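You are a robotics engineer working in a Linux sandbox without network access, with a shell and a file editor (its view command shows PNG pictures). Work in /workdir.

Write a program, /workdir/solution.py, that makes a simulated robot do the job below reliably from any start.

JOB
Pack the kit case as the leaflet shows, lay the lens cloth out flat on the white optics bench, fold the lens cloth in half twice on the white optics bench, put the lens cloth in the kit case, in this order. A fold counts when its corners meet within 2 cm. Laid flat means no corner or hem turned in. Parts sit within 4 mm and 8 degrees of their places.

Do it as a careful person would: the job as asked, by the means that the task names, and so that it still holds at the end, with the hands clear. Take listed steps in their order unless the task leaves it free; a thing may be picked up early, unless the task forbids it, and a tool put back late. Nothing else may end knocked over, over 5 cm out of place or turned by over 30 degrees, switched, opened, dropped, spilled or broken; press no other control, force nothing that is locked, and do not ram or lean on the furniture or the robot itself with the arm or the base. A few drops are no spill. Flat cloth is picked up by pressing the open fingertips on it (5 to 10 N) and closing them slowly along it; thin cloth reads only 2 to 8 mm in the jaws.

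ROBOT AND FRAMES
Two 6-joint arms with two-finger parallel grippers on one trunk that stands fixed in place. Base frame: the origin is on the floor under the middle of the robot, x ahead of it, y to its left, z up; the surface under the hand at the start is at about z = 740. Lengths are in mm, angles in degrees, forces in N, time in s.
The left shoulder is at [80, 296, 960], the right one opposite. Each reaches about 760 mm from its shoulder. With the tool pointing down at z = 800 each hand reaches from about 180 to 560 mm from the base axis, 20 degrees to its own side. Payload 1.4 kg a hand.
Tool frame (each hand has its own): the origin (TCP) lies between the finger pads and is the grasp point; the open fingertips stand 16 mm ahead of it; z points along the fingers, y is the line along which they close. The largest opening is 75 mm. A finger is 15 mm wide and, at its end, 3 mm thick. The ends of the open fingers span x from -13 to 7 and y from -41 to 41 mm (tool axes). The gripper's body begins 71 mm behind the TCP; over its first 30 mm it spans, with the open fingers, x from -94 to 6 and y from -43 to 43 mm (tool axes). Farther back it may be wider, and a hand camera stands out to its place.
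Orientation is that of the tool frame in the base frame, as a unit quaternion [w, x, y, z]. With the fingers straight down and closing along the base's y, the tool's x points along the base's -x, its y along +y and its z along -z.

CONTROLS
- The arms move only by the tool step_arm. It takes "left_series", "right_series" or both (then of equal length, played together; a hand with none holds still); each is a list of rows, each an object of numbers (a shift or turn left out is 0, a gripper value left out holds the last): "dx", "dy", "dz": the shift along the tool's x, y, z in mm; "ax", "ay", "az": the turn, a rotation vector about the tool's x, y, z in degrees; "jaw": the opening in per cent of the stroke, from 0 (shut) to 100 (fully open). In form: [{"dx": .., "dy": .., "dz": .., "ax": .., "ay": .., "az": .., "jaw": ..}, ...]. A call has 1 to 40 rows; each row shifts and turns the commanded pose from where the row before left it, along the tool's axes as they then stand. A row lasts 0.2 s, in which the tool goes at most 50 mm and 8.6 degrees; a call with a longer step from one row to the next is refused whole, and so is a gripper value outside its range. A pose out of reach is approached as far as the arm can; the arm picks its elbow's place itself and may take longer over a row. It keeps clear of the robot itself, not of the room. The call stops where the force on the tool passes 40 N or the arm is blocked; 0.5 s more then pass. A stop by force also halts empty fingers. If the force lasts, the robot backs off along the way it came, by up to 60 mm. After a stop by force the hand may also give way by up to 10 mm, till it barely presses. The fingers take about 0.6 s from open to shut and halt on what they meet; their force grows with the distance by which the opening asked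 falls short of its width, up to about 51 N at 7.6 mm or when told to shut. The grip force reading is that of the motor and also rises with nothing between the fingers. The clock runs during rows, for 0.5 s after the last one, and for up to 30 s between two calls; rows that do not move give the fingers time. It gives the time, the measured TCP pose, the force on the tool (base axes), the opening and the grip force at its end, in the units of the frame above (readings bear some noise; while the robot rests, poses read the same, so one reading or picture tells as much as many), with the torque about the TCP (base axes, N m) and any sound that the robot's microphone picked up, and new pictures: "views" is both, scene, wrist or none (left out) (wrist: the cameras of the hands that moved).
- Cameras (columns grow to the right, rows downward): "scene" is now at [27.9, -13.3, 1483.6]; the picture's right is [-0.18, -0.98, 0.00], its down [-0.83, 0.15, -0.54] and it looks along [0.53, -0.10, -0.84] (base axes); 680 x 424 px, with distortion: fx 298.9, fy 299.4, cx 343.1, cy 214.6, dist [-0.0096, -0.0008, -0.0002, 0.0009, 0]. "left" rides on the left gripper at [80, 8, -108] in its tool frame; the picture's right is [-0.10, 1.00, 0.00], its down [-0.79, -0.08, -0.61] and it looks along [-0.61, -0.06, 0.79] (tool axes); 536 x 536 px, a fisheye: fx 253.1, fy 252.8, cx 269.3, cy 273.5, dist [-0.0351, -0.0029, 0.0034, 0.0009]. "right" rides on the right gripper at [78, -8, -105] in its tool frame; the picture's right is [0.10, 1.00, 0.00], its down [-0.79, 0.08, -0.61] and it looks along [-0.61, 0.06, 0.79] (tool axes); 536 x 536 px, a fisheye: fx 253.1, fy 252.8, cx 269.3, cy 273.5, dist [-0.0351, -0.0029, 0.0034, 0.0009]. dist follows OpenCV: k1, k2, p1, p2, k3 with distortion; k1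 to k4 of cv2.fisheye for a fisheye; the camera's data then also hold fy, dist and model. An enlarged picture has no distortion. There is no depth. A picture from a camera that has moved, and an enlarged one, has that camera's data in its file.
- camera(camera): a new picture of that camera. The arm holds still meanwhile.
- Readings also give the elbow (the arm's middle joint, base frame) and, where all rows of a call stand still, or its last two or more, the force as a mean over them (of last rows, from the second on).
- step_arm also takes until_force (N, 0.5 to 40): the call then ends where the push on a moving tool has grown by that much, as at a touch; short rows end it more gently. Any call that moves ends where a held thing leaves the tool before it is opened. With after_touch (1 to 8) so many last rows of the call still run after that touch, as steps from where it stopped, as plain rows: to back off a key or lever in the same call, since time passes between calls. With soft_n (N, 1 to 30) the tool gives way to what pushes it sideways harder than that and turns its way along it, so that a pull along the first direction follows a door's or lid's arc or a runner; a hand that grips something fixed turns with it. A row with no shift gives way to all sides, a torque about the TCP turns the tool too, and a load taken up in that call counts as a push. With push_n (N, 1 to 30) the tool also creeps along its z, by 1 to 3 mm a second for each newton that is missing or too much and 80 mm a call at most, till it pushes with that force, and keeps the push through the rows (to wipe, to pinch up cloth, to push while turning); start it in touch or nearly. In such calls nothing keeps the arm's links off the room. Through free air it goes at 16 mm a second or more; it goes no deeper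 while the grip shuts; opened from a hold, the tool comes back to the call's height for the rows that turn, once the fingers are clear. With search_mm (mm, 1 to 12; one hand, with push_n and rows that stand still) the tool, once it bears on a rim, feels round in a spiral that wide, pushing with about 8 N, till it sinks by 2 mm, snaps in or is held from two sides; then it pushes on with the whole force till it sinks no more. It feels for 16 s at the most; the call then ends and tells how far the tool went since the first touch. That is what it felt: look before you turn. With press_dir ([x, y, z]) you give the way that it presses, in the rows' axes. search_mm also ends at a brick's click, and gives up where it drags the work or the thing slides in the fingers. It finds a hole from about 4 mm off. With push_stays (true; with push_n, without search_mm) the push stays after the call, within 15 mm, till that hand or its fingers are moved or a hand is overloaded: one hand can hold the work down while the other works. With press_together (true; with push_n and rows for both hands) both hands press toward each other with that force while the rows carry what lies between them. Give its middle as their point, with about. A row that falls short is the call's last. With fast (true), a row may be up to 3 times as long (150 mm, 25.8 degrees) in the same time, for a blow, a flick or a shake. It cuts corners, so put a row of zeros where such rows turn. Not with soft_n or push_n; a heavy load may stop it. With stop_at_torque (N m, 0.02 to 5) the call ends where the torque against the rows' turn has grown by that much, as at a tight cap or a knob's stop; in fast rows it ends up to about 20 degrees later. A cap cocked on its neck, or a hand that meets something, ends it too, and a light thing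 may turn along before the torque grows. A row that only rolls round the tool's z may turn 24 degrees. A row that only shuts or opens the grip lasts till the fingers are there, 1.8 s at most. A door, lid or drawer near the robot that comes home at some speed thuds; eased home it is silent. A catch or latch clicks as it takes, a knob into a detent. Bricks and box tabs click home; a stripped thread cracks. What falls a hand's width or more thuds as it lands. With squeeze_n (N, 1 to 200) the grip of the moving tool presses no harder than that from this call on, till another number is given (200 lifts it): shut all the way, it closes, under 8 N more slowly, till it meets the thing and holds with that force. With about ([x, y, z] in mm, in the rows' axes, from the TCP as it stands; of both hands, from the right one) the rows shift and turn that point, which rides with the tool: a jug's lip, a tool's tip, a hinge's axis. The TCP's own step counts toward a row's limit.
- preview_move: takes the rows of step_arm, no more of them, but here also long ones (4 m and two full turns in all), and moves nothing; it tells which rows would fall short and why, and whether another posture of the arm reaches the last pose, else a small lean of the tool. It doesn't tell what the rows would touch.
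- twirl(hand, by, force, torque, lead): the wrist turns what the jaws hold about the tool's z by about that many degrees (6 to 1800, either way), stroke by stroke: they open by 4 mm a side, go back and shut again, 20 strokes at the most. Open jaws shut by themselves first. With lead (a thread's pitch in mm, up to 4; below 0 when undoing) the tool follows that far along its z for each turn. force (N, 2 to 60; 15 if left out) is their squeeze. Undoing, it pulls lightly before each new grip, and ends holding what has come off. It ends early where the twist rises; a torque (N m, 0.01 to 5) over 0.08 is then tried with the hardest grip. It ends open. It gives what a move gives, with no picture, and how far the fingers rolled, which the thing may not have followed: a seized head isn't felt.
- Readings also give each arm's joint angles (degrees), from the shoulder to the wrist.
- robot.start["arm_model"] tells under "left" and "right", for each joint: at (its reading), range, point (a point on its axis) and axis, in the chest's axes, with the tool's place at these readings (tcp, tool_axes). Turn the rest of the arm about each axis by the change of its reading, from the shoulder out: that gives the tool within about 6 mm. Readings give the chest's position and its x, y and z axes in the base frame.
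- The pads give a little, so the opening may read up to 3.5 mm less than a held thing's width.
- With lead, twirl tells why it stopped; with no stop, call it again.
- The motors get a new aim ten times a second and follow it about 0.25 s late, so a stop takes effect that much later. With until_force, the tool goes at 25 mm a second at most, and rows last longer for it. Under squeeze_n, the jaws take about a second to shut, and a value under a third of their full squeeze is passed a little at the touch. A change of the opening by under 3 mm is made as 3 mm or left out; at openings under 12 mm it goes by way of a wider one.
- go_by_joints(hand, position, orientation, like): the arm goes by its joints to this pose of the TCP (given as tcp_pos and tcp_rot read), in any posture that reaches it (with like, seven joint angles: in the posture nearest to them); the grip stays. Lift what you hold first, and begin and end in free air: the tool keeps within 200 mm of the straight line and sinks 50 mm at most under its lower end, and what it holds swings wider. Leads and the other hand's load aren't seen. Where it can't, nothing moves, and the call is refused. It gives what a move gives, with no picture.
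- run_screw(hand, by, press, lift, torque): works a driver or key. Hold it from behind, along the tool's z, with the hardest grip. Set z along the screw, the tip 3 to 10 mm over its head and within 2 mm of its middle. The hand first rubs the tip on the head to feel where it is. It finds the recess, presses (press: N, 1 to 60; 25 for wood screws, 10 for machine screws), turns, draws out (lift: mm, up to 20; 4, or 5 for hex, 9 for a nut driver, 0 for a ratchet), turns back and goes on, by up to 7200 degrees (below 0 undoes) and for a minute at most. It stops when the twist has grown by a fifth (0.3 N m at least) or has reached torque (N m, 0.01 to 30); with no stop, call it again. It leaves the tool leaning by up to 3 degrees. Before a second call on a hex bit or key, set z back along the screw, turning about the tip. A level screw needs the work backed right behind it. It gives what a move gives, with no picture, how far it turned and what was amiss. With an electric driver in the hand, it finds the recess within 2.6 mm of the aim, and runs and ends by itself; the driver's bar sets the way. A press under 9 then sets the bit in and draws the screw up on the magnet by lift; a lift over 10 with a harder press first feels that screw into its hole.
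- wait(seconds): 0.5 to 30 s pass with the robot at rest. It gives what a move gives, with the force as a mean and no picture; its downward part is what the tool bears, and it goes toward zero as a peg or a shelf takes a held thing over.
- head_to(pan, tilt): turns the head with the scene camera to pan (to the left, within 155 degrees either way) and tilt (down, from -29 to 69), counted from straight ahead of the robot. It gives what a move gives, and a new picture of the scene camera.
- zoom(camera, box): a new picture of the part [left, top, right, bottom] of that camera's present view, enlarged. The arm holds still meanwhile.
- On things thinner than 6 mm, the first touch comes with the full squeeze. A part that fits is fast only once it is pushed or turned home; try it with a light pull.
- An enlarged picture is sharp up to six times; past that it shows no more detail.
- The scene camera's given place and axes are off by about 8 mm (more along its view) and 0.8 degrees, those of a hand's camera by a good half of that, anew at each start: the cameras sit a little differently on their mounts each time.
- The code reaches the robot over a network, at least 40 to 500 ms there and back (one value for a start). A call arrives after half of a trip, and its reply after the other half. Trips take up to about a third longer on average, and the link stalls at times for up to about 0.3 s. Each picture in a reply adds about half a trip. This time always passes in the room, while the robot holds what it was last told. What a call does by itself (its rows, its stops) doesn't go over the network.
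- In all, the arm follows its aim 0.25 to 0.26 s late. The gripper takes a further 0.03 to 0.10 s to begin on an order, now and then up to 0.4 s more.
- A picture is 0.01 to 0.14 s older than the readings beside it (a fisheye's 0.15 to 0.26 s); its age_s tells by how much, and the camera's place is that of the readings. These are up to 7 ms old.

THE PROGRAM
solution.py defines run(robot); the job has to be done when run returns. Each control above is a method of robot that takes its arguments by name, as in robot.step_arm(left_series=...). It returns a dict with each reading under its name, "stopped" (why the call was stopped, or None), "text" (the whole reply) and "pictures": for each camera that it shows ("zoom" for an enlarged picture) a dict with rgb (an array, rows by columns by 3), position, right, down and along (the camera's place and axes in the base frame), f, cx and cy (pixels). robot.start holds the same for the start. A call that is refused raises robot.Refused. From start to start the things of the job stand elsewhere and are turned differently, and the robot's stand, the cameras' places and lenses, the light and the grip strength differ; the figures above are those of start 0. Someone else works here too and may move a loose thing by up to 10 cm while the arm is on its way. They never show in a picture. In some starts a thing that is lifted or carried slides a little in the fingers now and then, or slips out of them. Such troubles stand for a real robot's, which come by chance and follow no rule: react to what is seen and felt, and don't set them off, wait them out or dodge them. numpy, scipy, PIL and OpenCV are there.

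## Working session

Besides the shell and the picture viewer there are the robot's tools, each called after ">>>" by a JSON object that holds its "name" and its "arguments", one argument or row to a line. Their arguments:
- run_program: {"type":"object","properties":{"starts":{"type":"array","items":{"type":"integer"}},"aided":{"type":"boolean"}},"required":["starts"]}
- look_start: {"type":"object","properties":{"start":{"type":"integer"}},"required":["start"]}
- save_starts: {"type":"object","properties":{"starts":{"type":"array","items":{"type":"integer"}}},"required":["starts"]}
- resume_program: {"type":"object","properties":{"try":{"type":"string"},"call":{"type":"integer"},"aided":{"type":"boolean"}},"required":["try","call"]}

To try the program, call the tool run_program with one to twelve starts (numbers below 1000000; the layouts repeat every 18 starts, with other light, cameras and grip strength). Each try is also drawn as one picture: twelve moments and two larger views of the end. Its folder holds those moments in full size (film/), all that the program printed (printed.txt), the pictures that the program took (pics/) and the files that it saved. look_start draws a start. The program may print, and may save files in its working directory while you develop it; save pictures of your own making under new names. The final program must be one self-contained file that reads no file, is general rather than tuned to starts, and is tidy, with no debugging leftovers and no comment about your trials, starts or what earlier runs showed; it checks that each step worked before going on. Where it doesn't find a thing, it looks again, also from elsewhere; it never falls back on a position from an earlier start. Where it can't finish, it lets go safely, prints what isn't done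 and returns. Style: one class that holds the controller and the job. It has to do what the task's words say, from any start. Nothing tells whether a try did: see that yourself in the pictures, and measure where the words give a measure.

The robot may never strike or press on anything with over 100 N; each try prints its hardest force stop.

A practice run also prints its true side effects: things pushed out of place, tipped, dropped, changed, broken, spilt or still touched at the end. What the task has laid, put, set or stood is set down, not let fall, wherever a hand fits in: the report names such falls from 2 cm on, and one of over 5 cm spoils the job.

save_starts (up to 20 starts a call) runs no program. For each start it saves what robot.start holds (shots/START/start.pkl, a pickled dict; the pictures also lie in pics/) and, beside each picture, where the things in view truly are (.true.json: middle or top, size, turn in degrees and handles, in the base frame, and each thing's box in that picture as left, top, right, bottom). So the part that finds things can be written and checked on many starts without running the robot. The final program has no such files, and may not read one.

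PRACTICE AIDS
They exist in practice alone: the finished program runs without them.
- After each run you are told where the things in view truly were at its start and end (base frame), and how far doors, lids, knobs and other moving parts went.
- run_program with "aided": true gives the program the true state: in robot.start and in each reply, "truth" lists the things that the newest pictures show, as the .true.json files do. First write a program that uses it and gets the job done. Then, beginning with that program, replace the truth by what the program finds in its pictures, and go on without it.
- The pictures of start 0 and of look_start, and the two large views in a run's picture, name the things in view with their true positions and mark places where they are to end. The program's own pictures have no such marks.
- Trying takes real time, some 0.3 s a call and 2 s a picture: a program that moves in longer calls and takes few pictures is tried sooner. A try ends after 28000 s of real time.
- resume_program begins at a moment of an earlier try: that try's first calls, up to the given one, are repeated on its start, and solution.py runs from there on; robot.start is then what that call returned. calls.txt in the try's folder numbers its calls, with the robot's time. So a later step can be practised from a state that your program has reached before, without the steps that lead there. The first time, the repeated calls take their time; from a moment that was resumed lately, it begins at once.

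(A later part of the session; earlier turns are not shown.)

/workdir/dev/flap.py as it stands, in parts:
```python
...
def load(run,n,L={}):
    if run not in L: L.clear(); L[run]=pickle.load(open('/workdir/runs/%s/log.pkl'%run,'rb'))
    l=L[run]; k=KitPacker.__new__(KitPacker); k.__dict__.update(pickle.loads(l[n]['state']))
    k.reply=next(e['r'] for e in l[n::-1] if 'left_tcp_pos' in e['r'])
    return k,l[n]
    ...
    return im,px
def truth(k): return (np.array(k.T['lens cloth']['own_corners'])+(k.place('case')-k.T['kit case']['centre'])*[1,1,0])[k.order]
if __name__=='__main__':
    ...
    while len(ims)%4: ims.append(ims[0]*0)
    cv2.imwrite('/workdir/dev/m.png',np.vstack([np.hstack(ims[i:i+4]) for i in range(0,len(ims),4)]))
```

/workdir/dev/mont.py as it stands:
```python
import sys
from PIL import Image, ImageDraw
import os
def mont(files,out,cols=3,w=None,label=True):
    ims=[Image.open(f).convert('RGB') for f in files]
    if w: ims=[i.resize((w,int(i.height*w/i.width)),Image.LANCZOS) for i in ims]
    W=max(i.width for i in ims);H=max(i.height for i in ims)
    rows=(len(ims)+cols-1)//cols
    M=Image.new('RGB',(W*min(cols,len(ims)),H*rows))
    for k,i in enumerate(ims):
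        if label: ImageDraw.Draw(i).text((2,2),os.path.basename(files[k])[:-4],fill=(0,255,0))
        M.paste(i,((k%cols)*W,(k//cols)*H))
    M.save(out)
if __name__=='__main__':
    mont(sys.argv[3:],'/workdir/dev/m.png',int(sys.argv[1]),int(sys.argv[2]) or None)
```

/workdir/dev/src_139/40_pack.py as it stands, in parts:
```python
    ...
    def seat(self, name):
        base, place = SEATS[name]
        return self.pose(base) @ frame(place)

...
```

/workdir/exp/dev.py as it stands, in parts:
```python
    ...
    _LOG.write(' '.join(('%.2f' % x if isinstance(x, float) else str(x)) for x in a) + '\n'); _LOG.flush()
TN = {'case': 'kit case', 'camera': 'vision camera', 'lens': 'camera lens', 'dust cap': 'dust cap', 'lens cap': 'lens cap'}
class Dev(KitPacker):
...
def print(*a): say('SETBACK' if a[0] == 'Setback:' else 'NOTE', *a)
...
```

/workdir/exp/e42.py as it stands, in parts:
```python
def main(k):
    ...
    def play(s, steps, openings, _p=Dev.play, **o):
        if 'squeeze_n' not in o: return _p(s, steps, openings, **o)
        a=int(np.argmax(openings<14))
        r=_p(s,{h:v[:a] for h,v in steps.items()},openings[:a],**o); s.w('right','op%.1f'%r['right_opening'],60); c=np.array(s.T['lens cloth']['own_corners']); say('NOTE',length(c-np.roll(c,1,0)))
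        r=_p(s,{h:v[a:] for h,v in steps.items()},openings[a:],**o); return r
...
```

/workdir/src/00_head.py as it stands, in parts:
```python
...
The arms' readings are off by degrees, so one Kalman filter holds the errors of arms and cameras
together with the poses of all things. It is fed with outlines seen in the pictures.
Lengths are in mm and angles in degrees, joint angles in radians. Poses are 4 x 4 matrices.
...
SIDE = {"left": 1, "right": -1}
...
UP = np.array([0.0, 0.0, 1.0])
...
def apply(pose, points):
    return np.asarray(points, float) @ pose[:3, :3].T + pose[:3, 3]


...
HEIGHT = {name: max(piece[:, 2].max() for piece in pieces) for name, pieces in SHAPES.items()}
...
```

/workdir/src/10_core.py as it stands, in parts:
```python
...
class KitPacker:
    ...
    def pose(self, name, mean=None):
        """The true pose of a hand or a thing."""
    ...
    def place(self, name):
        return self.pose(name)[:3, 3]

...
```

```bash
cd /workdir; grep -E "^(11[4-9]|12[0-2]) " runs/140_start38/out.txt | cut -c1-150; grep -E "^(20[89]|21[0-2]) " runs/140_start46/out.txt | cut -c1-150; grep -n "def tilted" -A12 dev/src_056/60_cloth.py; grep -n "def tilted" -A12 dev/src_080/60_cloth.py
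```

```text
114 t253/452 r [466.8 -38.6 762.4] yaw 73 tilt 7 F [-2 -2  0] op 47.8    
115 t254/456 r [465.1 -39.6 757.3] yaw 73 tilt 7 F [1 0 8] op 47.8    
116 t258/471 r [452.3 -33.7 759.7] yaw 73 tilt 7 F [-2 -2  0] op 2.8 squee=200   
117 t260/477 l [385.8 218.1 858.2] yaw 1 tilt 5 F [ 0  0 -1] op 1.8    
117 t260/477 r [451.2 -36.5 806.7] yaw 73 tilt 6 F [-4 -3  0] op 2.8    
118 t264/489 l [ 326.   228.9 1066.4] yaw -78 tilt 27 F [ 0  1 -1] op 1.8    
118 t264/489 r [ 330.7  -35.6 1064.1] yaw 80 tilt 36 F [-1 -2 -2] op 2.8    
119 t265/493 l [ 325.9  237.1 1067.7] yaw -78 tilt 27 F [ 0 -1 -1] op 1.8    
119 t265/493 r [ 331.2  -44.3 1067.2] yaw 80 tilt 36 F [0 1 0] op 2.8    
120 t266/498 l [ 325.4  244.2 1067.7] yaw -78 tilt 30 F [ 1 -3  0] op 1.8    
120 t266/498 r [ 327.4  -45.2 1069.6] yaw 79 tilt 30 F [0 2 0] op 2.5    
121 t268/503 l [ 232.4  240.3 1061.9] yaw -80 tilt 11 F [-1 -1  1] op 1.8  REACH  
121 t268/503 r [ 224.   -45.7 1062.3] yaw 80 tilt 31 F [1 2 1] op 2.5  REACH  
122 t270/508 l [ 313.1  240.6 1095.1] yaw -76 tilt 33 F [ 1 -3  2] op 1.8    
122 t270/508 r [ 304.1  -46.3 1100.2] yaw 77 tilt 36 F [-1  2  2] op 2.5    
208 zoom {'camera': 'scene', 'box': [192, 180, 330, 266]}
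209 t457/926 r [497.  163.1 802.4] yaw 39 tilt 41 F [-4 -3  0] op 47.9    
210 t458/928 r [498.9 161.1 772.1] yaw 39 tilt 41 F [0 0 0] op 47.9    
211 t459/931 r [487.8 195.5 758.6] yaw 41 tilt 42 F [-2 -4  1] op 47.9    
212 t462/939 r [490.7 193.6 762.3] yaw 43 tilt 46 F [ 0  0 -1] op 47.9   stopped in row 11 (right hand): the arm was blocked (hand on 
90:    def tilted(self, hand, point, yaw, least_tilt):
91-        """A pose with the fingertips at a point, tilted or leant as the reach needs."""
92-        bearing = heading(point - SHOULDER * [1, SIDE[hand], 1])
93-        yaw = bearing + np.clip(yaw - bearing, -102, 102)
94-        poses = [frame(point, tool_axes(yaw, tilt)) @ frame(-TIP) for tilt in np.arange(max(least_tilt, 6), 38, 3)]
95-        pose = self.first_in_reach(hand, poses, 5)
96-        far = length(point - SHOULDER * [1, SIDE[hand], 1]) > 450
97-        return self.leaning(hand, poses[-1 if far else 0], 5) if pose is None else pose
98-
99-    def lead(self, ways, pace=30, least_tilt=0, **options):
100-        """Leads fingertips that hold cloth through lists of points, each with a yaw."""
101-        paths = {hand: [self.tilted(hand, point, yaw, least_tilt) for point, yaw in way] for hand, way in ways.items()}
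102-        self.travel(paths, pace=pace, **options)
```

```bash
cd /workdir && cat > dev/stops.py <<'E'
import sys,glob,pickle,re
for d in sorted(glob.glob('/workdir/runs/%s*'%sys.argv[1])):
    t=open(d+'/out.txt').read().split('\n'); ns=sorted({int(l.split()[0]) for l in t if 'stopped' in l and l[0].isdigit()})
    if not ns: continue
    L=pickle.load(open(d+'/log.pkl','rb'))
    for n in ns:
        r=L[n]['r']; R=lambda v:[round(x) for x in v]
        print(d.split('start')[1],n,r['stopped'][11:105].split(';')[0],R(r['left_tcp_pos']),R(r['right_tcp_pos']),[re.search(r'yaw \S+ tilt \S+',l).group() for l in t if l.startswith('%d '%n) and 'yaw' in l])
E
python3 dev/stops.py 140; grep -E "^(6[6-9]|7[0-9]) |obs|NOTE|SETB" runs/140_start41/out.txt | awk '/^66 /{p=1} /^80 /{p=0} /SETB/{print;exit} p' | cut -c1-140; cat src/40_pack.py
```

```text
36 246 row 12 (right hand): the arm was blocked (hand on something outside) [383, 450, 830] [460, 194, 759] ['yaw 66 tilt 46']
36 305 row 4 (right hand): the held thing left the tool [374, 467, 887] [356, 92, 790] ['yaw 4 tilt 9', 'yaw -249 tilt 8']
42 309 row 13 (right hand): the force on the tool passed its limit at 40 N (the readings are from aft [219, 554, 997] [296, -78, 757] ['yaw -33 tilt 1']
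45 260 row 9 (left hand): the held thing left the tool [331, 264, 1052] [247, -547, 1006] ['yaw 21 tilt 26']
45 277 row 11 (right hand): the arm was blocked (hand on something outside) [409, 309, 819] [505, 127, 762] ['yaw 70 tilt 42']
46 212 row 11 (right hand): the arm was blocked (hand on something outside) [384, 425, 825] [484, 205, 767] ['yaw 43 tilt 46']
46 302 row 11 (right hand): the arm was blocked (hand on something outside) [378, 433, 827] [491, 197, 765] ['yaw 45 tilt 46']
66 t134/229 r [412.3 -91.  758.9] yaw 30 tilt 32 F [0 1 0] op 32.8 squee=30   
67 t135/231 r [411.9 -92.4 771.3] yaw 30 tilt 32 F [ 0  0 -1] op 32.8    
    obs r cas75 Y88 R94 [-0.1  0.3 -0.  -0.   0.   0.1]
68 t140/236 r [ 549.8 -355.2  837. ] yaw -1 tilt 31 F [-1  1  0] op 32.8    
69 camera {'camera': 'right'}
70 zoom {'camera': 'scene', 'box': [423, 128, 541, 201]}
    obs r cas100 len30 Y100 R94 cam100 [ 0.1  0.3 -0.3 -0.1 -0.1 -0. ]
    obs s cas78 Y100 cam83 
71 t144/247 r [ 550.4 -356.1  817.1] yaw -1 tilt 32 F [ 1 -1  0] op 32.8    
72 t146/249 r [ 548.2 -356.6  816.8] yaw -1 tilt 32 F [-1  0  1] op 32.8    
73 t149/253 r [ 550.4 -356.2  813.7] yaw -1 tilt 32 F [-1  0  0] op 32.8    
74 t150/254 r [ 549.6 -356.1  813.2] yaw -1 tilt 32 F [-1  0 -1] op 47.9    
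75 t152/255 r [ 550.2 -356.7  863.4] yaw -1 tilt 31 F [0 0 0] op 47.9    
76 t153/257 r [ 556.5 -358.2  877.7] yaw -6 tilt 22 F [-2  0  0] op 69.7    
77 zoom {'camera': 'scene', 'box': [428, 136, 531, 200]}
    obs r cas89 len72 Y18 R100 cam50 rig100 [ 0.9 -1.7  0.5 -0.1 -0.3 -0.1]
    obs s cas70 Y20 cam64 
SETBACK Setback: the dust cap is not in its seat

    # ------------------------------------------------------------------ packing the parts

    TILTS = (12, 22, 32, 42)

    def seat(self, name):
        base, place = SEATS[name]
        return self.pose(base) @ frame(place)

    def holding(self, name, goal):
        """The pose of the hand that holds a part when the part is at the goal."""
        return goal @ inverse(self.pose(name)) @ self.pose(self.things[name][0])

    def ease(self, hand, pose, body, ignore):
        """How comfortably a hand gets down to this pose; below 0 it cannot."""
        leeway = min(self.leeway(hand, pose), self.leeway(hand, shifted(pose, 60 * UP)))
        if leeway < 0:
            return -1
        room = min(self.clearance(apply(pose, body) + lift * UP, ignore) for lift in (0, 25, 60))
        swing = abs(wrap(heading(pose[:3, 1]) - 90 - np.degrees(joints(hand, pose)[0])))
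        return -1 if room < 1 else 100 + min(leeway, 30) + 4 * min(room, 12) - 0.3 * swing

    def best_turn(self, hand, name, in_hand, goal):
        """The goal, turned as the part's symmetry allows so that it suits the hand best, and how well it does."""
        body, ignore = self.hand_points(hand, WIDTH[name] + 14), (name, "case", SEATS[name][0])
        goals = [goal @ frame(axes=turn(UP * yaw)) for yaw in range(0, 360, 90 if name == "camera" else 15)]
        scores = [self.ease(hand, option @ inverse(in_hand), body, ignore) for option in goals]
        return goals[np.argmax(scores)], max(scores)

    def choose_grasp(self, hand, name, goal):
        """The tool pose in which to grasp a standing part so that it can be set down at the goal, or None."""
        part = self.pose(name)
        body = self.hand_points(hand, WIDTH[name] + 22)
        options = []
        for yaw in heading(part[:3, 0]) + np.arange(0, 360, 90 if name == "camera" else 15):
            for tilt in self.TILTS:
                axes = tool_axes(yaw, tilt)
                position = part[:3, 3] - axes @ [-2, 0, 8]
                position[2] = part[2, 3] + (3 if name in CAPS else 25) - (axes @ [7, 0, 16])[2]
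                if slack(hand, frame(position, axes)) > -19:
                    options.append((self.ease(hand, frame(position, axes), body, (name,)), frame(position, axes), tilt))
        options = sorted((option for option in options if option[0] > 0), key=lambda option: -option[0])
        best, best_score = None, 0
        for wanted in self.TILTS:
            for score, grasp, tilt in [option for option in options if option[2] == wanted][:1]:
                at_goal = self.best_turn(hand, name, inverse(grasp) @ part, goal)[1]
                if at_goal > 0 and score + at_goal - 0.7 * tilt > best_score:
                    best, best_score = grasp, score + at_goal - 0.7 * tilt
        return best

    def route(self, hand, target, body, ignore, floor):
        """Poses on the straight way to the target, each as low as the things below it and the floor allow."""
        start = self.pose(hand)
        count = int(max(length(np.array(gap(start, target))) / [25, 8])) + 2
        poses = [blend(start, target, share) for share in np.linspace(0, 1, count)]
        heights = []
        for pose in poses:
            points, z = apply(pose, body) - pose[2, 3] * UP, floor
            while self.clearance(points + z * UP, ignore) < 20 and z < floor + 75:
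                z += 5
            heights.append(z)
        heights = ndimage.maximum_filter1d(heights, 3)
        poses = [frame(at_height(pose[:3, 3], z), pose[:3, :3]) for pose, z in zip(poses, heights)]
        for pose in poses[1:-1]:
            while pose[0, 3] > 300 and (self.clearance(apply(pose, body), self.things) < 15 or slack(hand, pose) < -17):
                pose[0, 3] -= 10
        return poses + [target]

    def pick(self, hand, name, grasp):
        """Grasps a standing part, watching it with the hand's camera on the way down."""
        offset, wide = inverse(self.pose(name)) @ grasp, WIDTH[name] + 22
        hover = shifted(grasp, 60 * UP)
        way = self.route(hand, hover, self.hand_points(hand, wide), (), max(hover[2, 3], min(self.place(hand)[2], 880)))
        for lift in (60, 32, 0):
            target = shifted(self.pose(name) @ offset, lift * UP)
            if lift == 60:
                reply = self.travel({hand: way}, jaw=wide, rest=1, views="wrist")
            else:
                reply = self.travel({hand: [target]}, pace=10, relative=lift == 0, rest=1, views="wrist")
            self.doubt(name, [0.7, 0.7, 0, 0, 0, 0])
            if self.observe(self.view(reply, hand), starts=2 * (lift == 60)).get(name, 0) < 0.5:
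                raise Setback("the %s is not where it was" % name)
        if self.place(hand)[2] - target[2, 3] > 5:
            raise Setback("the hand did not get down to the " + name)
        self.grip([hand], WIDTH[name] + 12, WIDTH[name] + 4, 0, 0, squeeze_n=30)
        if abs(self.opening(hand) - WIDTH[name] + 1.5) > 4:
            raise Setback("the %s was not grasped squarely" % name)
        in_hand = inverse(self.pose(hand)) @ self.pose(name)
        in_hand[:3, :3], in_hand[1, 3] = offset[:3, :3].T, 0
        self.put(name, self.pose(hand) @ in_hand, [1.5, 1, 2, 1.5, 1.5, 0.5], hand)
        reply = self.rise([hand], self.place(hand)[2] + 15, pace=8, rest=1, views="wrist")
        self.observe(self.view(reply, hand), starts=2)
        self.check_hold(hand, name)

    def check_hold(self, hand, name):
        if self.opening(hand) < WIDTH[name] - 4.5:
            raise Setback("the %s slipped in the fingers" % name)

    def carry(self, hand, name, goal):
        """Carries a part, low over the bench, to a goal pose."""
        in_hand = inverse(self.pose(hand)) @ self.pose(name)
        load = apply(in_hand, np.r_[ring(20, 0), ring(10, 0), ring(20, HEIGHT[name])])
        body = np.r_[self.hand_points(hand, WIDTH[name]), load]
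        floor = self.place(hand)[2] - self.place(name)[2] + BENCH + 14
        self.travel({hand: self.route(hand, self.holding(name, goal), body, (name,), floor)}, pace=26)
        self.check_hold(hand, name)

    def inspect_hold(self, hand, name):
        """Sees from two sides how a part sits in the fingers, and that the case is where it was."""
        for spread in (1, 6):
            self.doubt(name, spread * np.array([1, 1, 1.5, 1.5, 1.5, 0.3]))
            views = self.picture(hand), self.close_up(self.place(name) + box((-70, 70), (-120, 120), (-30, 50)))
            near, far = (self.observe(view, starts=2 * spread) for view in views)
            self.check_hold(hand, name)
            if min(near.get(name, 0), far.get(name, 1), max(near.get("case", 0), far.get("case", 0))) > 0.6:
                return
        raise Setback("the %s or the case is not as expected" % name)

    def touch_down(self, hand, name, goal):
        """Lowers a held part to a pose. Friction bends the way alike each time, so a miss is aimed off."""
        pose, bias = self.holding(name, goal), np.zeros(3)
        for _ in range(5):
            self.go(hand, shifted(pose, bias + 11 * UP), shifted(pose, bias - UP), pace=4)
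            self.check_hold(hand, name)
            miss = (self.place(name) - goal[:3, 3]) * [1, 1, 0]
            if length(miss) < 0.8:
                break
            bias -= 0.7 * miss

    def release(self, hand, name, pose, parent=None):
        self.grip([hand], WIDTH[name] + 4, WIDTH[name] + 14)
        self.put(name, pose, [1.5, 1.5, 1.5, 2, 2, 2] if parent else [2, 2, 0, 0, 0, 3], parent)
        self.rise([hand], self.place(hand)[2] + 55, pace=12)

    def insert(self, hand, name):
        """Brings a held part over its seat, lowers it in and lets go."""
        goal = self.best_turn(hand, name, inverse(self.pose(hand)) @ self.pose(name), self.seat(name))[0]
        turned, depth = inverse(self.seat(name)) @ goal, DEPTH[name]
        self.carry(hand, name, shifted(goal, (depth + 22) * UP))
        for attempt in range(6):
            self.inspect_hold(hand, name)
            goal = self.seat(name) @ turned
            self.touch_down(hand, name, shifted(goal, depth * UP + 1.3 * (attempt > 1) * toward(90 * attempt)))
            foot = (inverse(self.pose(hand)) @ self.pose(name))[:3, 3]
            home = shifted(self.pose(hand), (goal[2, 3] - self.place(name)[2]) * UP)
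            if name in CAPS:
                self.listen(name, self.press({hand: shifted(home, 2 * UP)}, foot, [9, 9, 1]))
                break
            self.go(hand, shifted(home, (depth - 12) * UP), pace=3, relative=True)
            if self.place(name)[2] - goal[2, 3] < depth - 6:
                self.go(hand, home, pace=4, relative=True)
                self.press({hand: home}, foot, [3, 0.5])
                break
            self.travel({hand: [shifted(home, (depth + 16) * UP)]}, pace=6)
        else:
            raise Setback("the %s did not go in" % name)
        self.check_hold(hand, name)
        self.release(hand, name, goal, SEATS[name][0])

    def listen(self, cap, reply):
        if any(sound in str(reply.get("heard")) for sound in ("snap", "click")):
            self.clicked.add(cap)

    def press_home(self, name, forces, aside=(0, 0, 0)):
        """Presses on a part's top with shut fingertips, harder and harder, till it clicks."""
        hand, tip = "right", np.array([4, 0, 16])
        top = apply(self.pose(name), HEIGHT[name] * UP) + aside
        for tilt in (10, 15, 20, 25, 30):
            axes = tool_axes(heading(top - SHOULDER * [1, -1, 1]), tilt)
            pose = frame(top - axes @ tip, axes)
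            if self.leeway(hand, pose) > 20:
                break
        self.travel({hand: [shifted(pose, 35 * UP)]}, jaw=0, rest=2)
        self.travel({hand: [shifted(pose, 6 * UP)]}, pace=8, relative=True)
        for force in forces:
            reply = self.press({hand: pose}, tip, [force], rest=1)
            self.listen(name, reply)
            if reply["stopped"] or name in self.clicked:
                break
        if self.aim_known[hand]:
            self.press({hand: pose}, tip, [force / 2, 0])
        self.rise([hand], top[2] + 55, pace=12)

    def misfit(self, name):
        """How far a part is seen to be from its seat, in mm."""
        self.doubt(name, [1, 1, 1, 2, 2, 1])
        seat = self.seat(name)[:3, 3]
        axes = tool_axes(heading(seat - SHOULDER * [1, -1, 1]), 22)
        reply = self.travel({"right": [frame(at_height(seat, BENCH + 135), axes)]}, jaw=70, rest=1, views="wrist")
        views = self.view(reply, "right"), self.close_up(seat + box((-70, 70), (-110, 110), (0, 50)))
        if max([self.observe(view, starts=2).get(name, 0) for view in views]) < 0.6:
            return np.inf
        offset = inverse(self.seat(name)) @ self.pose(name)
        return length(apply(offset, HEIGHT[name] * UP) - HEIGHT[name] * UP)

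    def free_spot(self, name):
        """A place on the bench for a part, in easy reach of both hands."""
        spots = grid(np.arange(self.front_edge + 50, 500, 20), np.arange(-100, 101, 20)).reshape(-1, 3)
        return max(spots, key=lambda p: min(self.clearance(p[None], (name,)), 70) - 0.1 * length(p[:2] - [380, -20]))

    def set_down(self, hand, name, spot):
        """Stands a held part on the bench."""
        goal = self.best_turn(hand, name, inverse(self.pose(hand)) @ self.pose(name), spot)[0]
        self.carry(hand, name, shifted(goal, 14 * UP))
        self.go(hand, self.holding(name, shifted(goal, -3 * UP)), pace=4)
        self.release(hand, name, goal)

    def fetch(self, name):
        """Takes a part into the right hand; the left hand first brings it within reach if need be."""
        grasp = self.choose_grasp("right", name, self.seat(name))
        if grasp is None:
            spot = frame(self.free_spot(name), turn(UP * 40))
            grasp = self.choose_grasp("left", name, spot)
            if grasp is None:
                raise Setback("no hand can grasp the " + name)
            self.park(["right"])
            self.pick("left", name, grasp)
            self.set_down("left", name, spot)
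            self.look_for(name)
            grasp = self.choose_grasp("right", name, self.seat(name))
            if grasp is None:
                raise Setback("the right hand cannot grasp the " + name)
        self.pick("right", name, grasp)

    def pack(self, name):
        """Gets one part into its seat and sees that it is there."""
        if name not in self.things:
            self.look_for(name)
        self.at_work = name
        if length(self.place(name) - self.seat(name)[:3, 3]) > 7:
            self.fetch(name)
            self.insert("right", name)
        misfit = self.misfit(name)
        for attempt in range(4):
            if misfit > 8 or misfit < 3 and (name in self.clicked or name not in CAPS):
                break
            forces = (3, 10, 15, 20, 24, 27) if name in CAPS else (3, 8)
            self.press_home(name, forces, 5 * (attempt > 0) * toward(120 * attempt))
            misfit = self.misfit(name)
        if misfit > 3 and name not in self.clicked:
            raise Setback("the %s is not in its seat" % name)
```

```bash
cd /workdir && cat > dev/part.py <<'E'
import sys,pickle
exec(open('/workdir/dev/flap.py').read().split('def top')[0]); np.set_printoptions(precision=1,suppress=True)
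TN={'camera':'vision camera','lens':'camera lens','case':'kit case'}
run,name,a,b=sys.argv[1],sys.argv[2],int(sys.argv[3]),int(sys.argv[4]); ims=[]
for n in range(a,b+1):
    k,e=load(run,n); T={t['name']:t for t in e['r'].get('truth') or [] if 'centre' in t}; t=T.get(TN.get(name,name))
    off=(k.place('case')-k.T['kit case']['centre'])*[1,1,0]
    est=apply(k.pose(name),UP*HEIGHT[name]/2) if name in k.things else None
    print(n,e['name'][:4],'est',est,'true',t and np.array(t['centre'])+off,'seat',k.seat(name)[:3,3],'op',e['r'].get('right_opening'),e['r'].get('heard',''),t and {a:b for a,b in t.items() if 'tip' in a or 'tilt' in a})
    for c,p in e['r'].get('pictures',{}).items():
        im=p['rgb'][...,::-1]; im=im[150:400,140:400] if c in SIDE else im; im=cv2.resize(im,(int(300*im.shape[1]/im.shape[0]),300)); cv2.putText(im,str(n),(5,22),0,.8,(255,0,0),2); ims.append(im)
rows=[[]]
for im in ims:
    if sum(i.shape[1] for i in rows[-1])+im.shape[1]>1600: rows.append([])
    rows[-1].append(im)
cv2.imwrite('/workdir/dev/m.png',np.vstack([np.pad(np.hstack(r),((0,0),(0,1600-np.hstack(r).shape[1]),(0,0))) for r in rows]))
E
python3 dev/part.py 140_start40 "dust cap" 84 97;grep -E "^(8[4-9]|9[0-7]) " runs/140_start40/out.txt | cut -c1-100;  python3 dev/part.py 140_start41 "dust cap" 65 77
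```

```text
84 step est [ 560.6 -214.8  798.5] true [ 555.9 -214.7  801. ] seat [ 560.5 -214.7  790.5] op 69.9  {'tilt': 8}
85 zoom est [ 558.1 -215.6  800.2] true [ 555.8 -214.7  801. ] seat [ 560.2 -214.8  790.6] op None  {'tilt': 8}
86 step est [ 558.1 -215.6  800.2] true [ 555.8 -214.7  801. ] seat [ 560.2 -214.8  790.6] op 39.8  {'tilt': 8}
87 step est [ 558.1 -215.6  800.2] true [ 555.8 -214.7  801. ] seat [ 560.2 -214.8  790.6] op 0.0  {'tilt': 8}
88 step est [ 558.1 -215.6  800.2] true [ 555.8 -214.7  800. ] seat [ 560.2 -214.8  790.6] op 0.0  {'tilt': 8}
89 step est [ 558.1 -215.6  800.2] true [ 555.8 -214.7  800. ] seat [ 560.2 -214.8  790.6] op 0.0  {'tilt': 12}
90 step est [ 558.1 -215.6  800.2] true [ 554.8 -214.7  800. ] seat [ 560.2 -214.8  790.6] op 0.0  {'tilt': 13}
91 step est [ 558.1 -215.6  800.2] true [ 553.8 -214.7  799. ] seat [ 560.2 -214.8  790.6] op 0.0  {'tilt': 14}
92 step est [ 558.1 -215.6  800.2] true [ 552.8 -214.7  799. ] seat [ 560.2 -214.8  790.6] op 0.0  {'tilt': 14}
93 step est [ 558.1 -215.6  800.2] true [ 552.8 -214.7  799. ] seat [ 560.2 -214.8  790.6] op 0.0  {'tilt': 15}
94 step est [ 558.1 -215.6  800.2] true [ 550.8 -214.7  800. ] seat [ 560.2 -214.8  790.6] op 0.0  {'tilt': 15}
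95 step est [ 558.1 -215.6  800.2] true [ 550.8 -214.7  800. ] seat [ 560.2 -214.8  790.6] op 0.0  {'tilt': 16}
96 step est [ 558.1 -215.6  800.2] true [ 550.8 -214.7  800. ] seat [ 560.2 -214.8  790.6] op 70.2  {'tilt': 16}
97 zoom est None true [ 550.8 -214.7  800. ] seat [ 560.1 -214.8  790.6] op None  {'tilt': 16}
84 t186/269 r [ 557.8 -214.9  880.4] yaw 10 tilt 23 F [-1 -1  1] op 69.9    
85 zoom {'camera': 'scene', 'box': [385, 134, 491, 200]}
86 t189/273 r [ 554.9 -214.8  862.5] yaw 10 tilt 15 F [4 0 0] op 39.8    
87 t191/275 r [ 558.  -216.3  832.4] yaw 9 tilt 15 F [-4 -1  0] op 0.0    
88 t192/276 r [ 554.7 -215.3  824.7] yaw 10 tilt 15 F [-1  0  3] op 0.0    
89 t194/278 r [ 553.  -215.1  822.3] yaw 10 tilt 15 F [ 0  1 10] op 0.0    
90 t196/280 r [ 552.  -216.5  820.3] yaw 10 tilt 14 F [ 0  1 14] op 0.0    
91 t197/282 r [ 550.2 -215.2  818.6] yaw 10 tilt 14 F [ 0  0 17] op 0.0    
92 t198/283 r [ 548.4 -215.7  817.5] yaw 10 tilt 13 F [ 0 -1 22] op 0.0    
93 t200/285 r [ 545.9 -216.5  815.4] yaw 10 tilt 13 F [ 0  0 24] op 0.0    
94 t203/288 r [ 551.7 -216.5  825.8] yaw 9 tilt 15 F [1 0 0] op 0.0    
95 t205/290 r [ 548.2 -215.4  859.4] yaw 10 tilt 14 F [0 0 0] op 0.0    
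96 t206/292 r [ 558.4 -213.9  875.3] yaw 10 tilt 22 F [3 1 0] op 70.2    
97 zoom {'camera': 'scene', 'box': [385, 134, 491, 200]}
65 step est [417.8 -87.  748. ] true [414.4 -88.  748. ] seat [ 555.4 -357.   790.3] op 56.3  {'tilt': 0}
66 step est [418.1 -87.7 748. ] true [414.4 -89.  748. ] seat [ 555.4 -357.   790.3] op 32.8  {'tilt': 0}
67 step est [417.6 -89.1 760. ] true [413.4 -90.  760. ] seat [ 555.4 -357.   790.3] op 32.8  {'tilt': 1}
68 step est [ 556.2 -355.6  825.6] true [ 555.4 -354.   825. ] seat [ 555.4 -357.   790.3] op 32.8  {'tilt': 1}
69 came est [ 556.2 -355.6  825.6] true [ 555.4 -354.   825. ] seat [ 555.4 -357.   790.3] op None  {'tilt': 1}
70 zoom est [ 557.3 -354.8  825. ] true [ 555.4 -354.   824. ] seat [ 555.4 -357.   790.3] op None  {'tilt': 1}
71 step est [ 557.9 -356.   805.5] true [ 556.4 -355.   805. ] seat [ 555.4 -357.   790.3] op 32.8  {'tilt': 1}
72 step est [ 555.8 -356.5  805.2] true [ 553.4 -356.   805. ] seat [ 555.4 -357.   790.3] op 32.8  {'tilt': 1}
73 step est [ 558.  -356.   802.2] true [ 555.4 -356.   802. ] seat [ 555.4 -357.   790.3] op 32.8  {'tilt': 0}
74 step est [ 555.5 -357.   798.3] true [ 546.4 -322.   774. ] seat [ 555.4 -357.   790.3] op 47.9  {'tilt': 0}
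75 step est [ 555.5 -357.   798.3] true [ 546.4 -322.   774. ] seat [ 555.4 -357.   790.3] op 47.9  {'tilt': 0}
76 step est [ 555.5 -357.   798.3] true [ 546.4 -322.   774. ] seat [ 555.4 -357.   790.3] op 69.7  {'tilt': 0}
77 zoom est None true [ 546.4 -321.9  774. ] seat [ 555.5 -356.9  790.3] op None  {'tilt': 0}
```

View /workdir/dev/m.png

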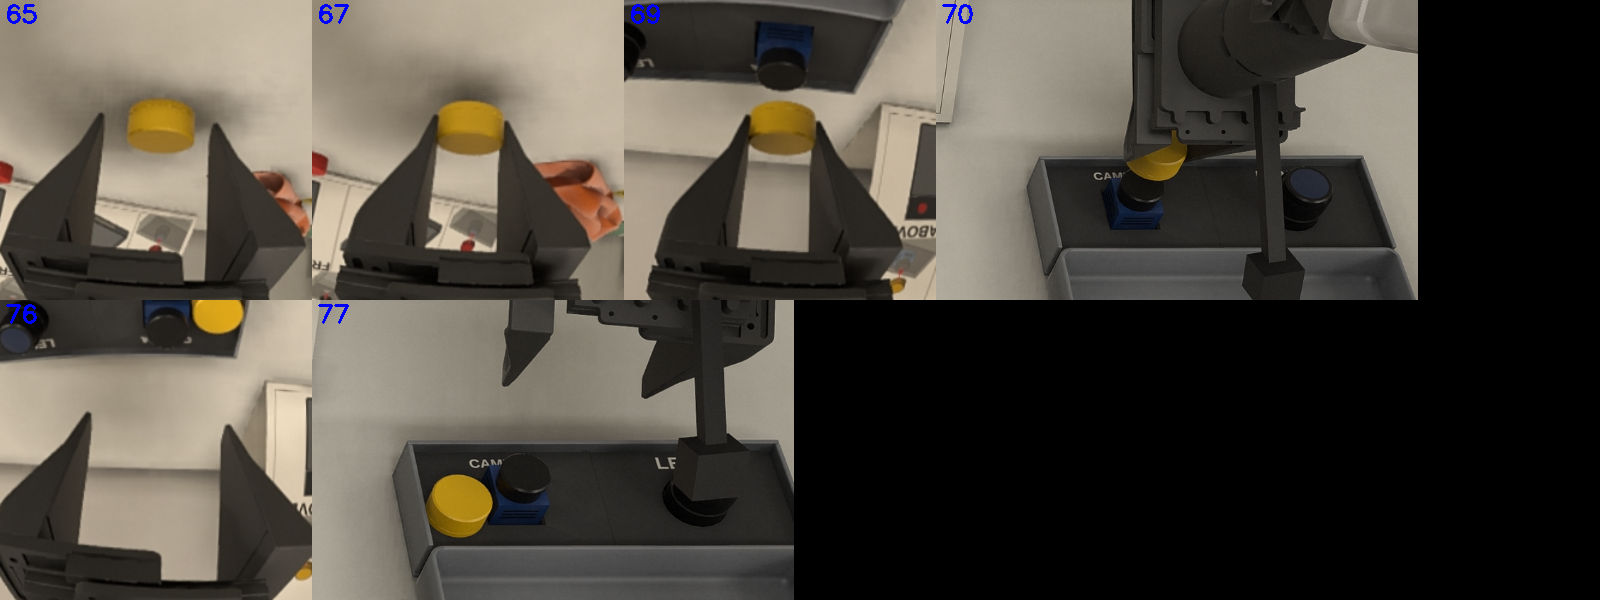

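```bash
cd /workdir && grep -E "^(10[6-9]|11[0-9]|12[0-9]|13[0-9]) " runs/140_start52/out.txt | grep -v "zoom\|head_to" | cut -c1-110 | awk 'NR<9 || /squee/'; grep -E "^(30[6-9]|310) " runs/140_start42/out.txt | cut -c1-110; grep CLOTH runs/140_start37/out.txt | cut -c1-130; python3 dev/mont.py 4 400 runs/140_start52/c0[1-3].png runs/140_start37/c0[5-9].png runs/140_start37/c1[0-3].png
```

```text
106 t218/335 l [564.6 237.5 812.7] yaw 7 tilt 10 F [-4  1  0] op 48.0    
107 t219/335 l [565.4 238.3 785. ] yaw 7 tilt 10 F [ 2 -1 -1] op 48.0    
108 t220/337 l [565.7 237.3 761.3] yaw 7 tilt 10 F [-1  0  2] op 48.0    
109 t221/341 l [561.1 238.6 752.7] yaw 6 tilt 9 F [-1  0  5] op 48.0    
110 t226/356 l [561.3 254.3 759.9] yaw 6 tilt 9 F [3 0 0] op 1.0 squee=200   
111 t227/361 l [560.5 254.2 806.7] yaw 6 tilt 9 F [-3  0 -1] op 0.9    
112 t231/372 l [ 415.4  -59.1 1161.5] yaw -2 tilt 54 F [0 0 0] op 0.8    
113 t235/380 l [250.6 519.4 979.6] yaw 30 tilt 0 F [-2 -2 -2] op 0.7    
120 t244/397 l [263.9 506.6 755.4] yaw 49 tilt 3 F [0 1 0] op 0.0 squee=200   
126 t253/405 l [253.1 516.2 755.5] yaw 49 tilt 4 F [-1 -1  0] op 0.0 squee=200   
132 t261/414 l [243.3 524.  755.5] yaw 48 tilt 4 F [-1  0  0] op 0.0 squee=200   
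306 t641/1180 r [ 297.5 -107.5  781.3] yaw -33 tilt 2 F [-1  0  1] op 47.8    
307 t643/1183 r [299.4 -80.2 758.6] yaw -31 tilt 2 F [ 0 -3  6] op 48.1    
308 t645/1187 r [300.5 -87.1 758.6] yaw -33 tilt 4 F [-2  5  7] op 47.5    
309 t648/1193 r [294.9 -95.8 758.2] yaw -33 tilt 1 F [2 1 0] op 0.0 squee=200  stopped in row 13 (right hand):
310 t650/1195 r [294.7 -90.5 757. ] yaw -31 tilt 5 F [-1 -8 13] op 0.0    
CLOTH 148 open 0.21 sides [ 75 132  54 153] z [1 7 1 4] seen [ 80 204  86 228] 19 [ 1  1 13  6] x 474..573
CLOTH 158 open 0.38 sides [177 248 253 157] z [ 1  1 60  1] x 355..493
CLOTH 173 open 0.50 sides [292 268 278 287] z [ 9  8 12  9] seen [437  58 428  54] 242 [ 1 28  2 55] x 340..638
CLOTH 183 open 0.42 sides [135 125 237 201] z [ 2 13  8 55] x 327..505
CLOTH 199 open 0.84 sides [167 290 265 280] z [ 2 13 12 11] seen [291 224 292 294] 8 [10  3  6  5] x 335..654
CLOTH 214 open 0.82 sides [168 296 236 295] z [1 1 1 3] seen [295 262 299 227] 5 [2 3 4 6] x 349..650
CLOTH 230 open 0.92 sides [234 290 242 288] z [ 9  8  7 18] seen [296 266 292 263] 4 [1 3 5 2] x 343..648
CLOTH 247 open 0.88 sides [235 294 236 295] z [2 1 6 1] seen [292 265 296 260] 2 [4 3 5 4] x 328..636
CLOTH 263 open 0.90 sides [238 294 239 293] z [4 2 4 6] seen [296 266 295 264] 2 [2 1 4 2] x 335..645
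CLOTH 280 open 0.89 sides [234 296 238 294] z [2 1 4 2] seen [297 266 296 262] 5 [3 2 3 5] x 330..649
CLOTH 296 open 0.92 sides [235 295 239 290] z [ 6  5  3 12] seen [295 264 296 264] 1 [2 1 4 4] x 340..643
CLOTH 312 open 0.87 sides [237 294 209 296] z [2 2 5 1] seen [292 253 298 263] 5 [2 3 4 4] x 337..647
CLOTH 327 open 1.00 sides [291 291 293 291] z [4 5 4 1] seen [295 295 294 296] 2 [7 3 5 2] x 328..629
```

View /workdir/dev/m.png

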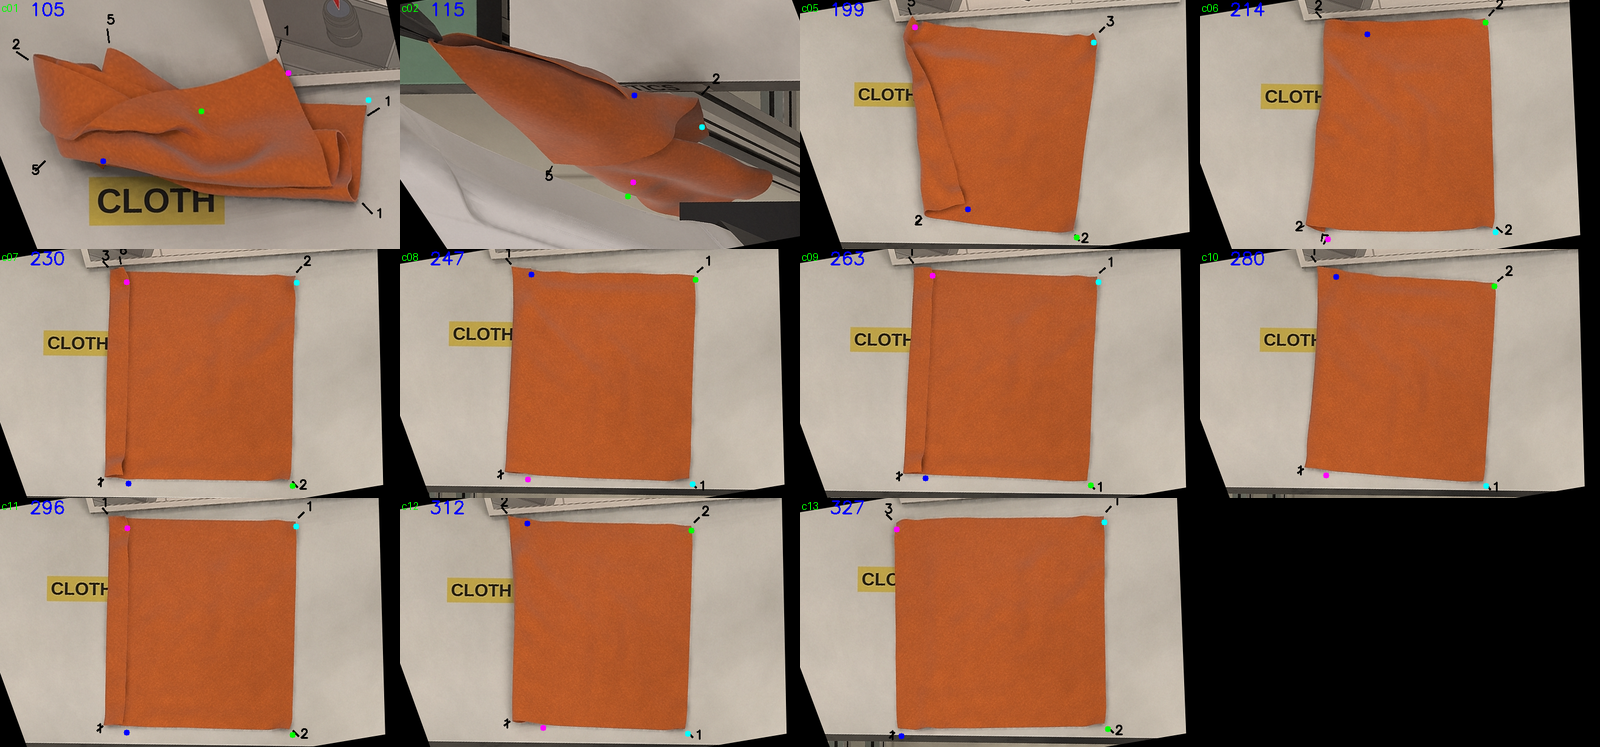

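```bash
cd /workdir && python3 - <<'E'
exec(open('/workdir/dev/flap.py').read().split('def top')[0])
for n in list(range(185,191))+[209,210,211]:
    k,e=load('140_start46',n); r=e['r']
    print(n,[a[0] for a in e['args'] if 'series' in a],k.aim['right'][:3,3],k.aim_known['right'],r.get('right_tcp_pos'),[(a,str(r[a])[:260]) for a in r if 'reach' in a][:1])
import collections
C=collections.Counter()
for d in glob.glob('runs/140*')+glob.glob('runs/065*'):
    for l in open(d+'/out.txt'):
        m=re.search(r' op (\S+)',l)
        if m and l[0].isdigit() and float(m.group(1))<1.6: C[m.group(1)]+=1
print(sorted(C.items()))
E
sed -n 1,60p src/10_core.py
```

```text
185 ['l', 'r'] [ 329.  -61. 1070.] True [330.7, -54.9, 1071.4] []
186 ['l', 'r'] [ 217.  -47. 1063.] False [217.3, -47.2, 1063.1] [('left hand out of reach, approached as far as the arm can', 'row 6 (row 6: joint 4 at its end (1 is at the shoulder); short by 6.0 mm and 1.0 degrees)')]
187 ['l', 'r'] [ 298.  -47. 1101.] True [298.2, -47.2, 1100.6] []
188 ['r'] [ 298.  -47. 1101.] True [297.9, -54.1, 1098.1] []
189 ['r'] [ 249. -514.  981.] True [243.5, -529.0, 1000.3] []
190 ['l'] [ 249. -514.  981.] True [244.0, -529.2, 1000.2] []
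209 ['r'] [479. 204. 816.] True [491.0, 174.0, 805.8] []
210 ['r'] [479. 205. 785.] True [492.7, 172.5, 775.5] []
211 ['r'] [465. 238. 771.] True [481.0, 207.1, 763.1] []
[('0.0', 283), ('0.4', 2), ('0.5', 1), ('0.7', 1), ('0.8', 1), ('0.9', 3), ('1.0', 22), ('1.1', 2), ('1.2', 30), ('1.3', 19), ('1.4', 67), ('1.5', 34)]
Corner = namedtuple("Corner", "tip out flaw")
Sheet = namedtuple("Sheet", "far_left near_left near_right far_right")
# The inner finger comes down on the cloth at the spot, the outer one a span from it toward the heading out.
Pinch = namedtuple("Pinch", "spot out yaw span least_tilt roll")


class Setback(Exception):
    """A step did not work out and has to be begun again."""


class KitPacker:
    def __init__(self, robot):
        self.robot = robot
        self.reply = robot.start
        self.random = np.random.default_rng(0)
        self.mean, self.cov, self.slots = np.zeros(0), np.zeros((0, 0)), {}
        self.things, self.clicked = {}, set()
        self.leaflet = self.front_edge = self.at_work = None
        self.lays, self.spine, self.loose = 0, None, True
        self.aim = {hand: self.read_pose(hand) for hand in SIDE}
        self.aim_known = {hand: True for hand in SIDE}
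        self.posture = {hand: joints(hand, self.aim[hand]) for hand in SIDE}
        self.scene = self.view(robot.start, "scene")
        self.reset("scene mount", [6, 6, 10, 0.6, 0.6, 0.6])
        for hand in SIDE:
            self.reset(hand + " mount", [3, 3, 5, 0.4, 0.4, 0.4])
            self.reset(hand + " zero", [1.5, 1.5, 2.5, 2.5, 2.5, 1.5])
            self.reset(hand + " gain", [0.6, 1, 1, 1, 0.6, 0.3])
            self.reset(hand + " base", [10, 6, 5, 0.4, 0.8, 0.2])
            self.reset(hand + " play", self.PLAY)

    # ------------------------------------------------------------------ calls and pictures

    def call(self, control, **arguments):
        reply = getattr(self.robot, control)(**arguments)
        if "left_tcp_pos" in reply:
            self.reply = reply
            for hand in SIDE:
                posture = joints(hand, self.read_pose(hand))
                self.forget_play(hand, length(posture - self.posture[hand]))
                self.posture[hand] = posture
        return reply

    def read_pose(self, hand):
        w, *xyz = self.reply[hand + "_tcp_rot"]
        angle = 2 * np.degrees(np.arctan2(length(xyz), w))
        return frame(self.reply[hand + "_tcp_pos"], turn(unit(xyz) * angle))

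    def opening(self, hand):
        return self.reply[hand + "_opening"]

    @staticmethod
    def view(reply, camera, key=None):
        return dict(reply["pictures"][key or camera], camera=camera)

    def picture(self, camera):
        return self.view(self.call("camera", camera=camera), camera)

    def face(self, point):
        way = np.asarray(point) - [0, 0, self.scene["position"][2]]
```

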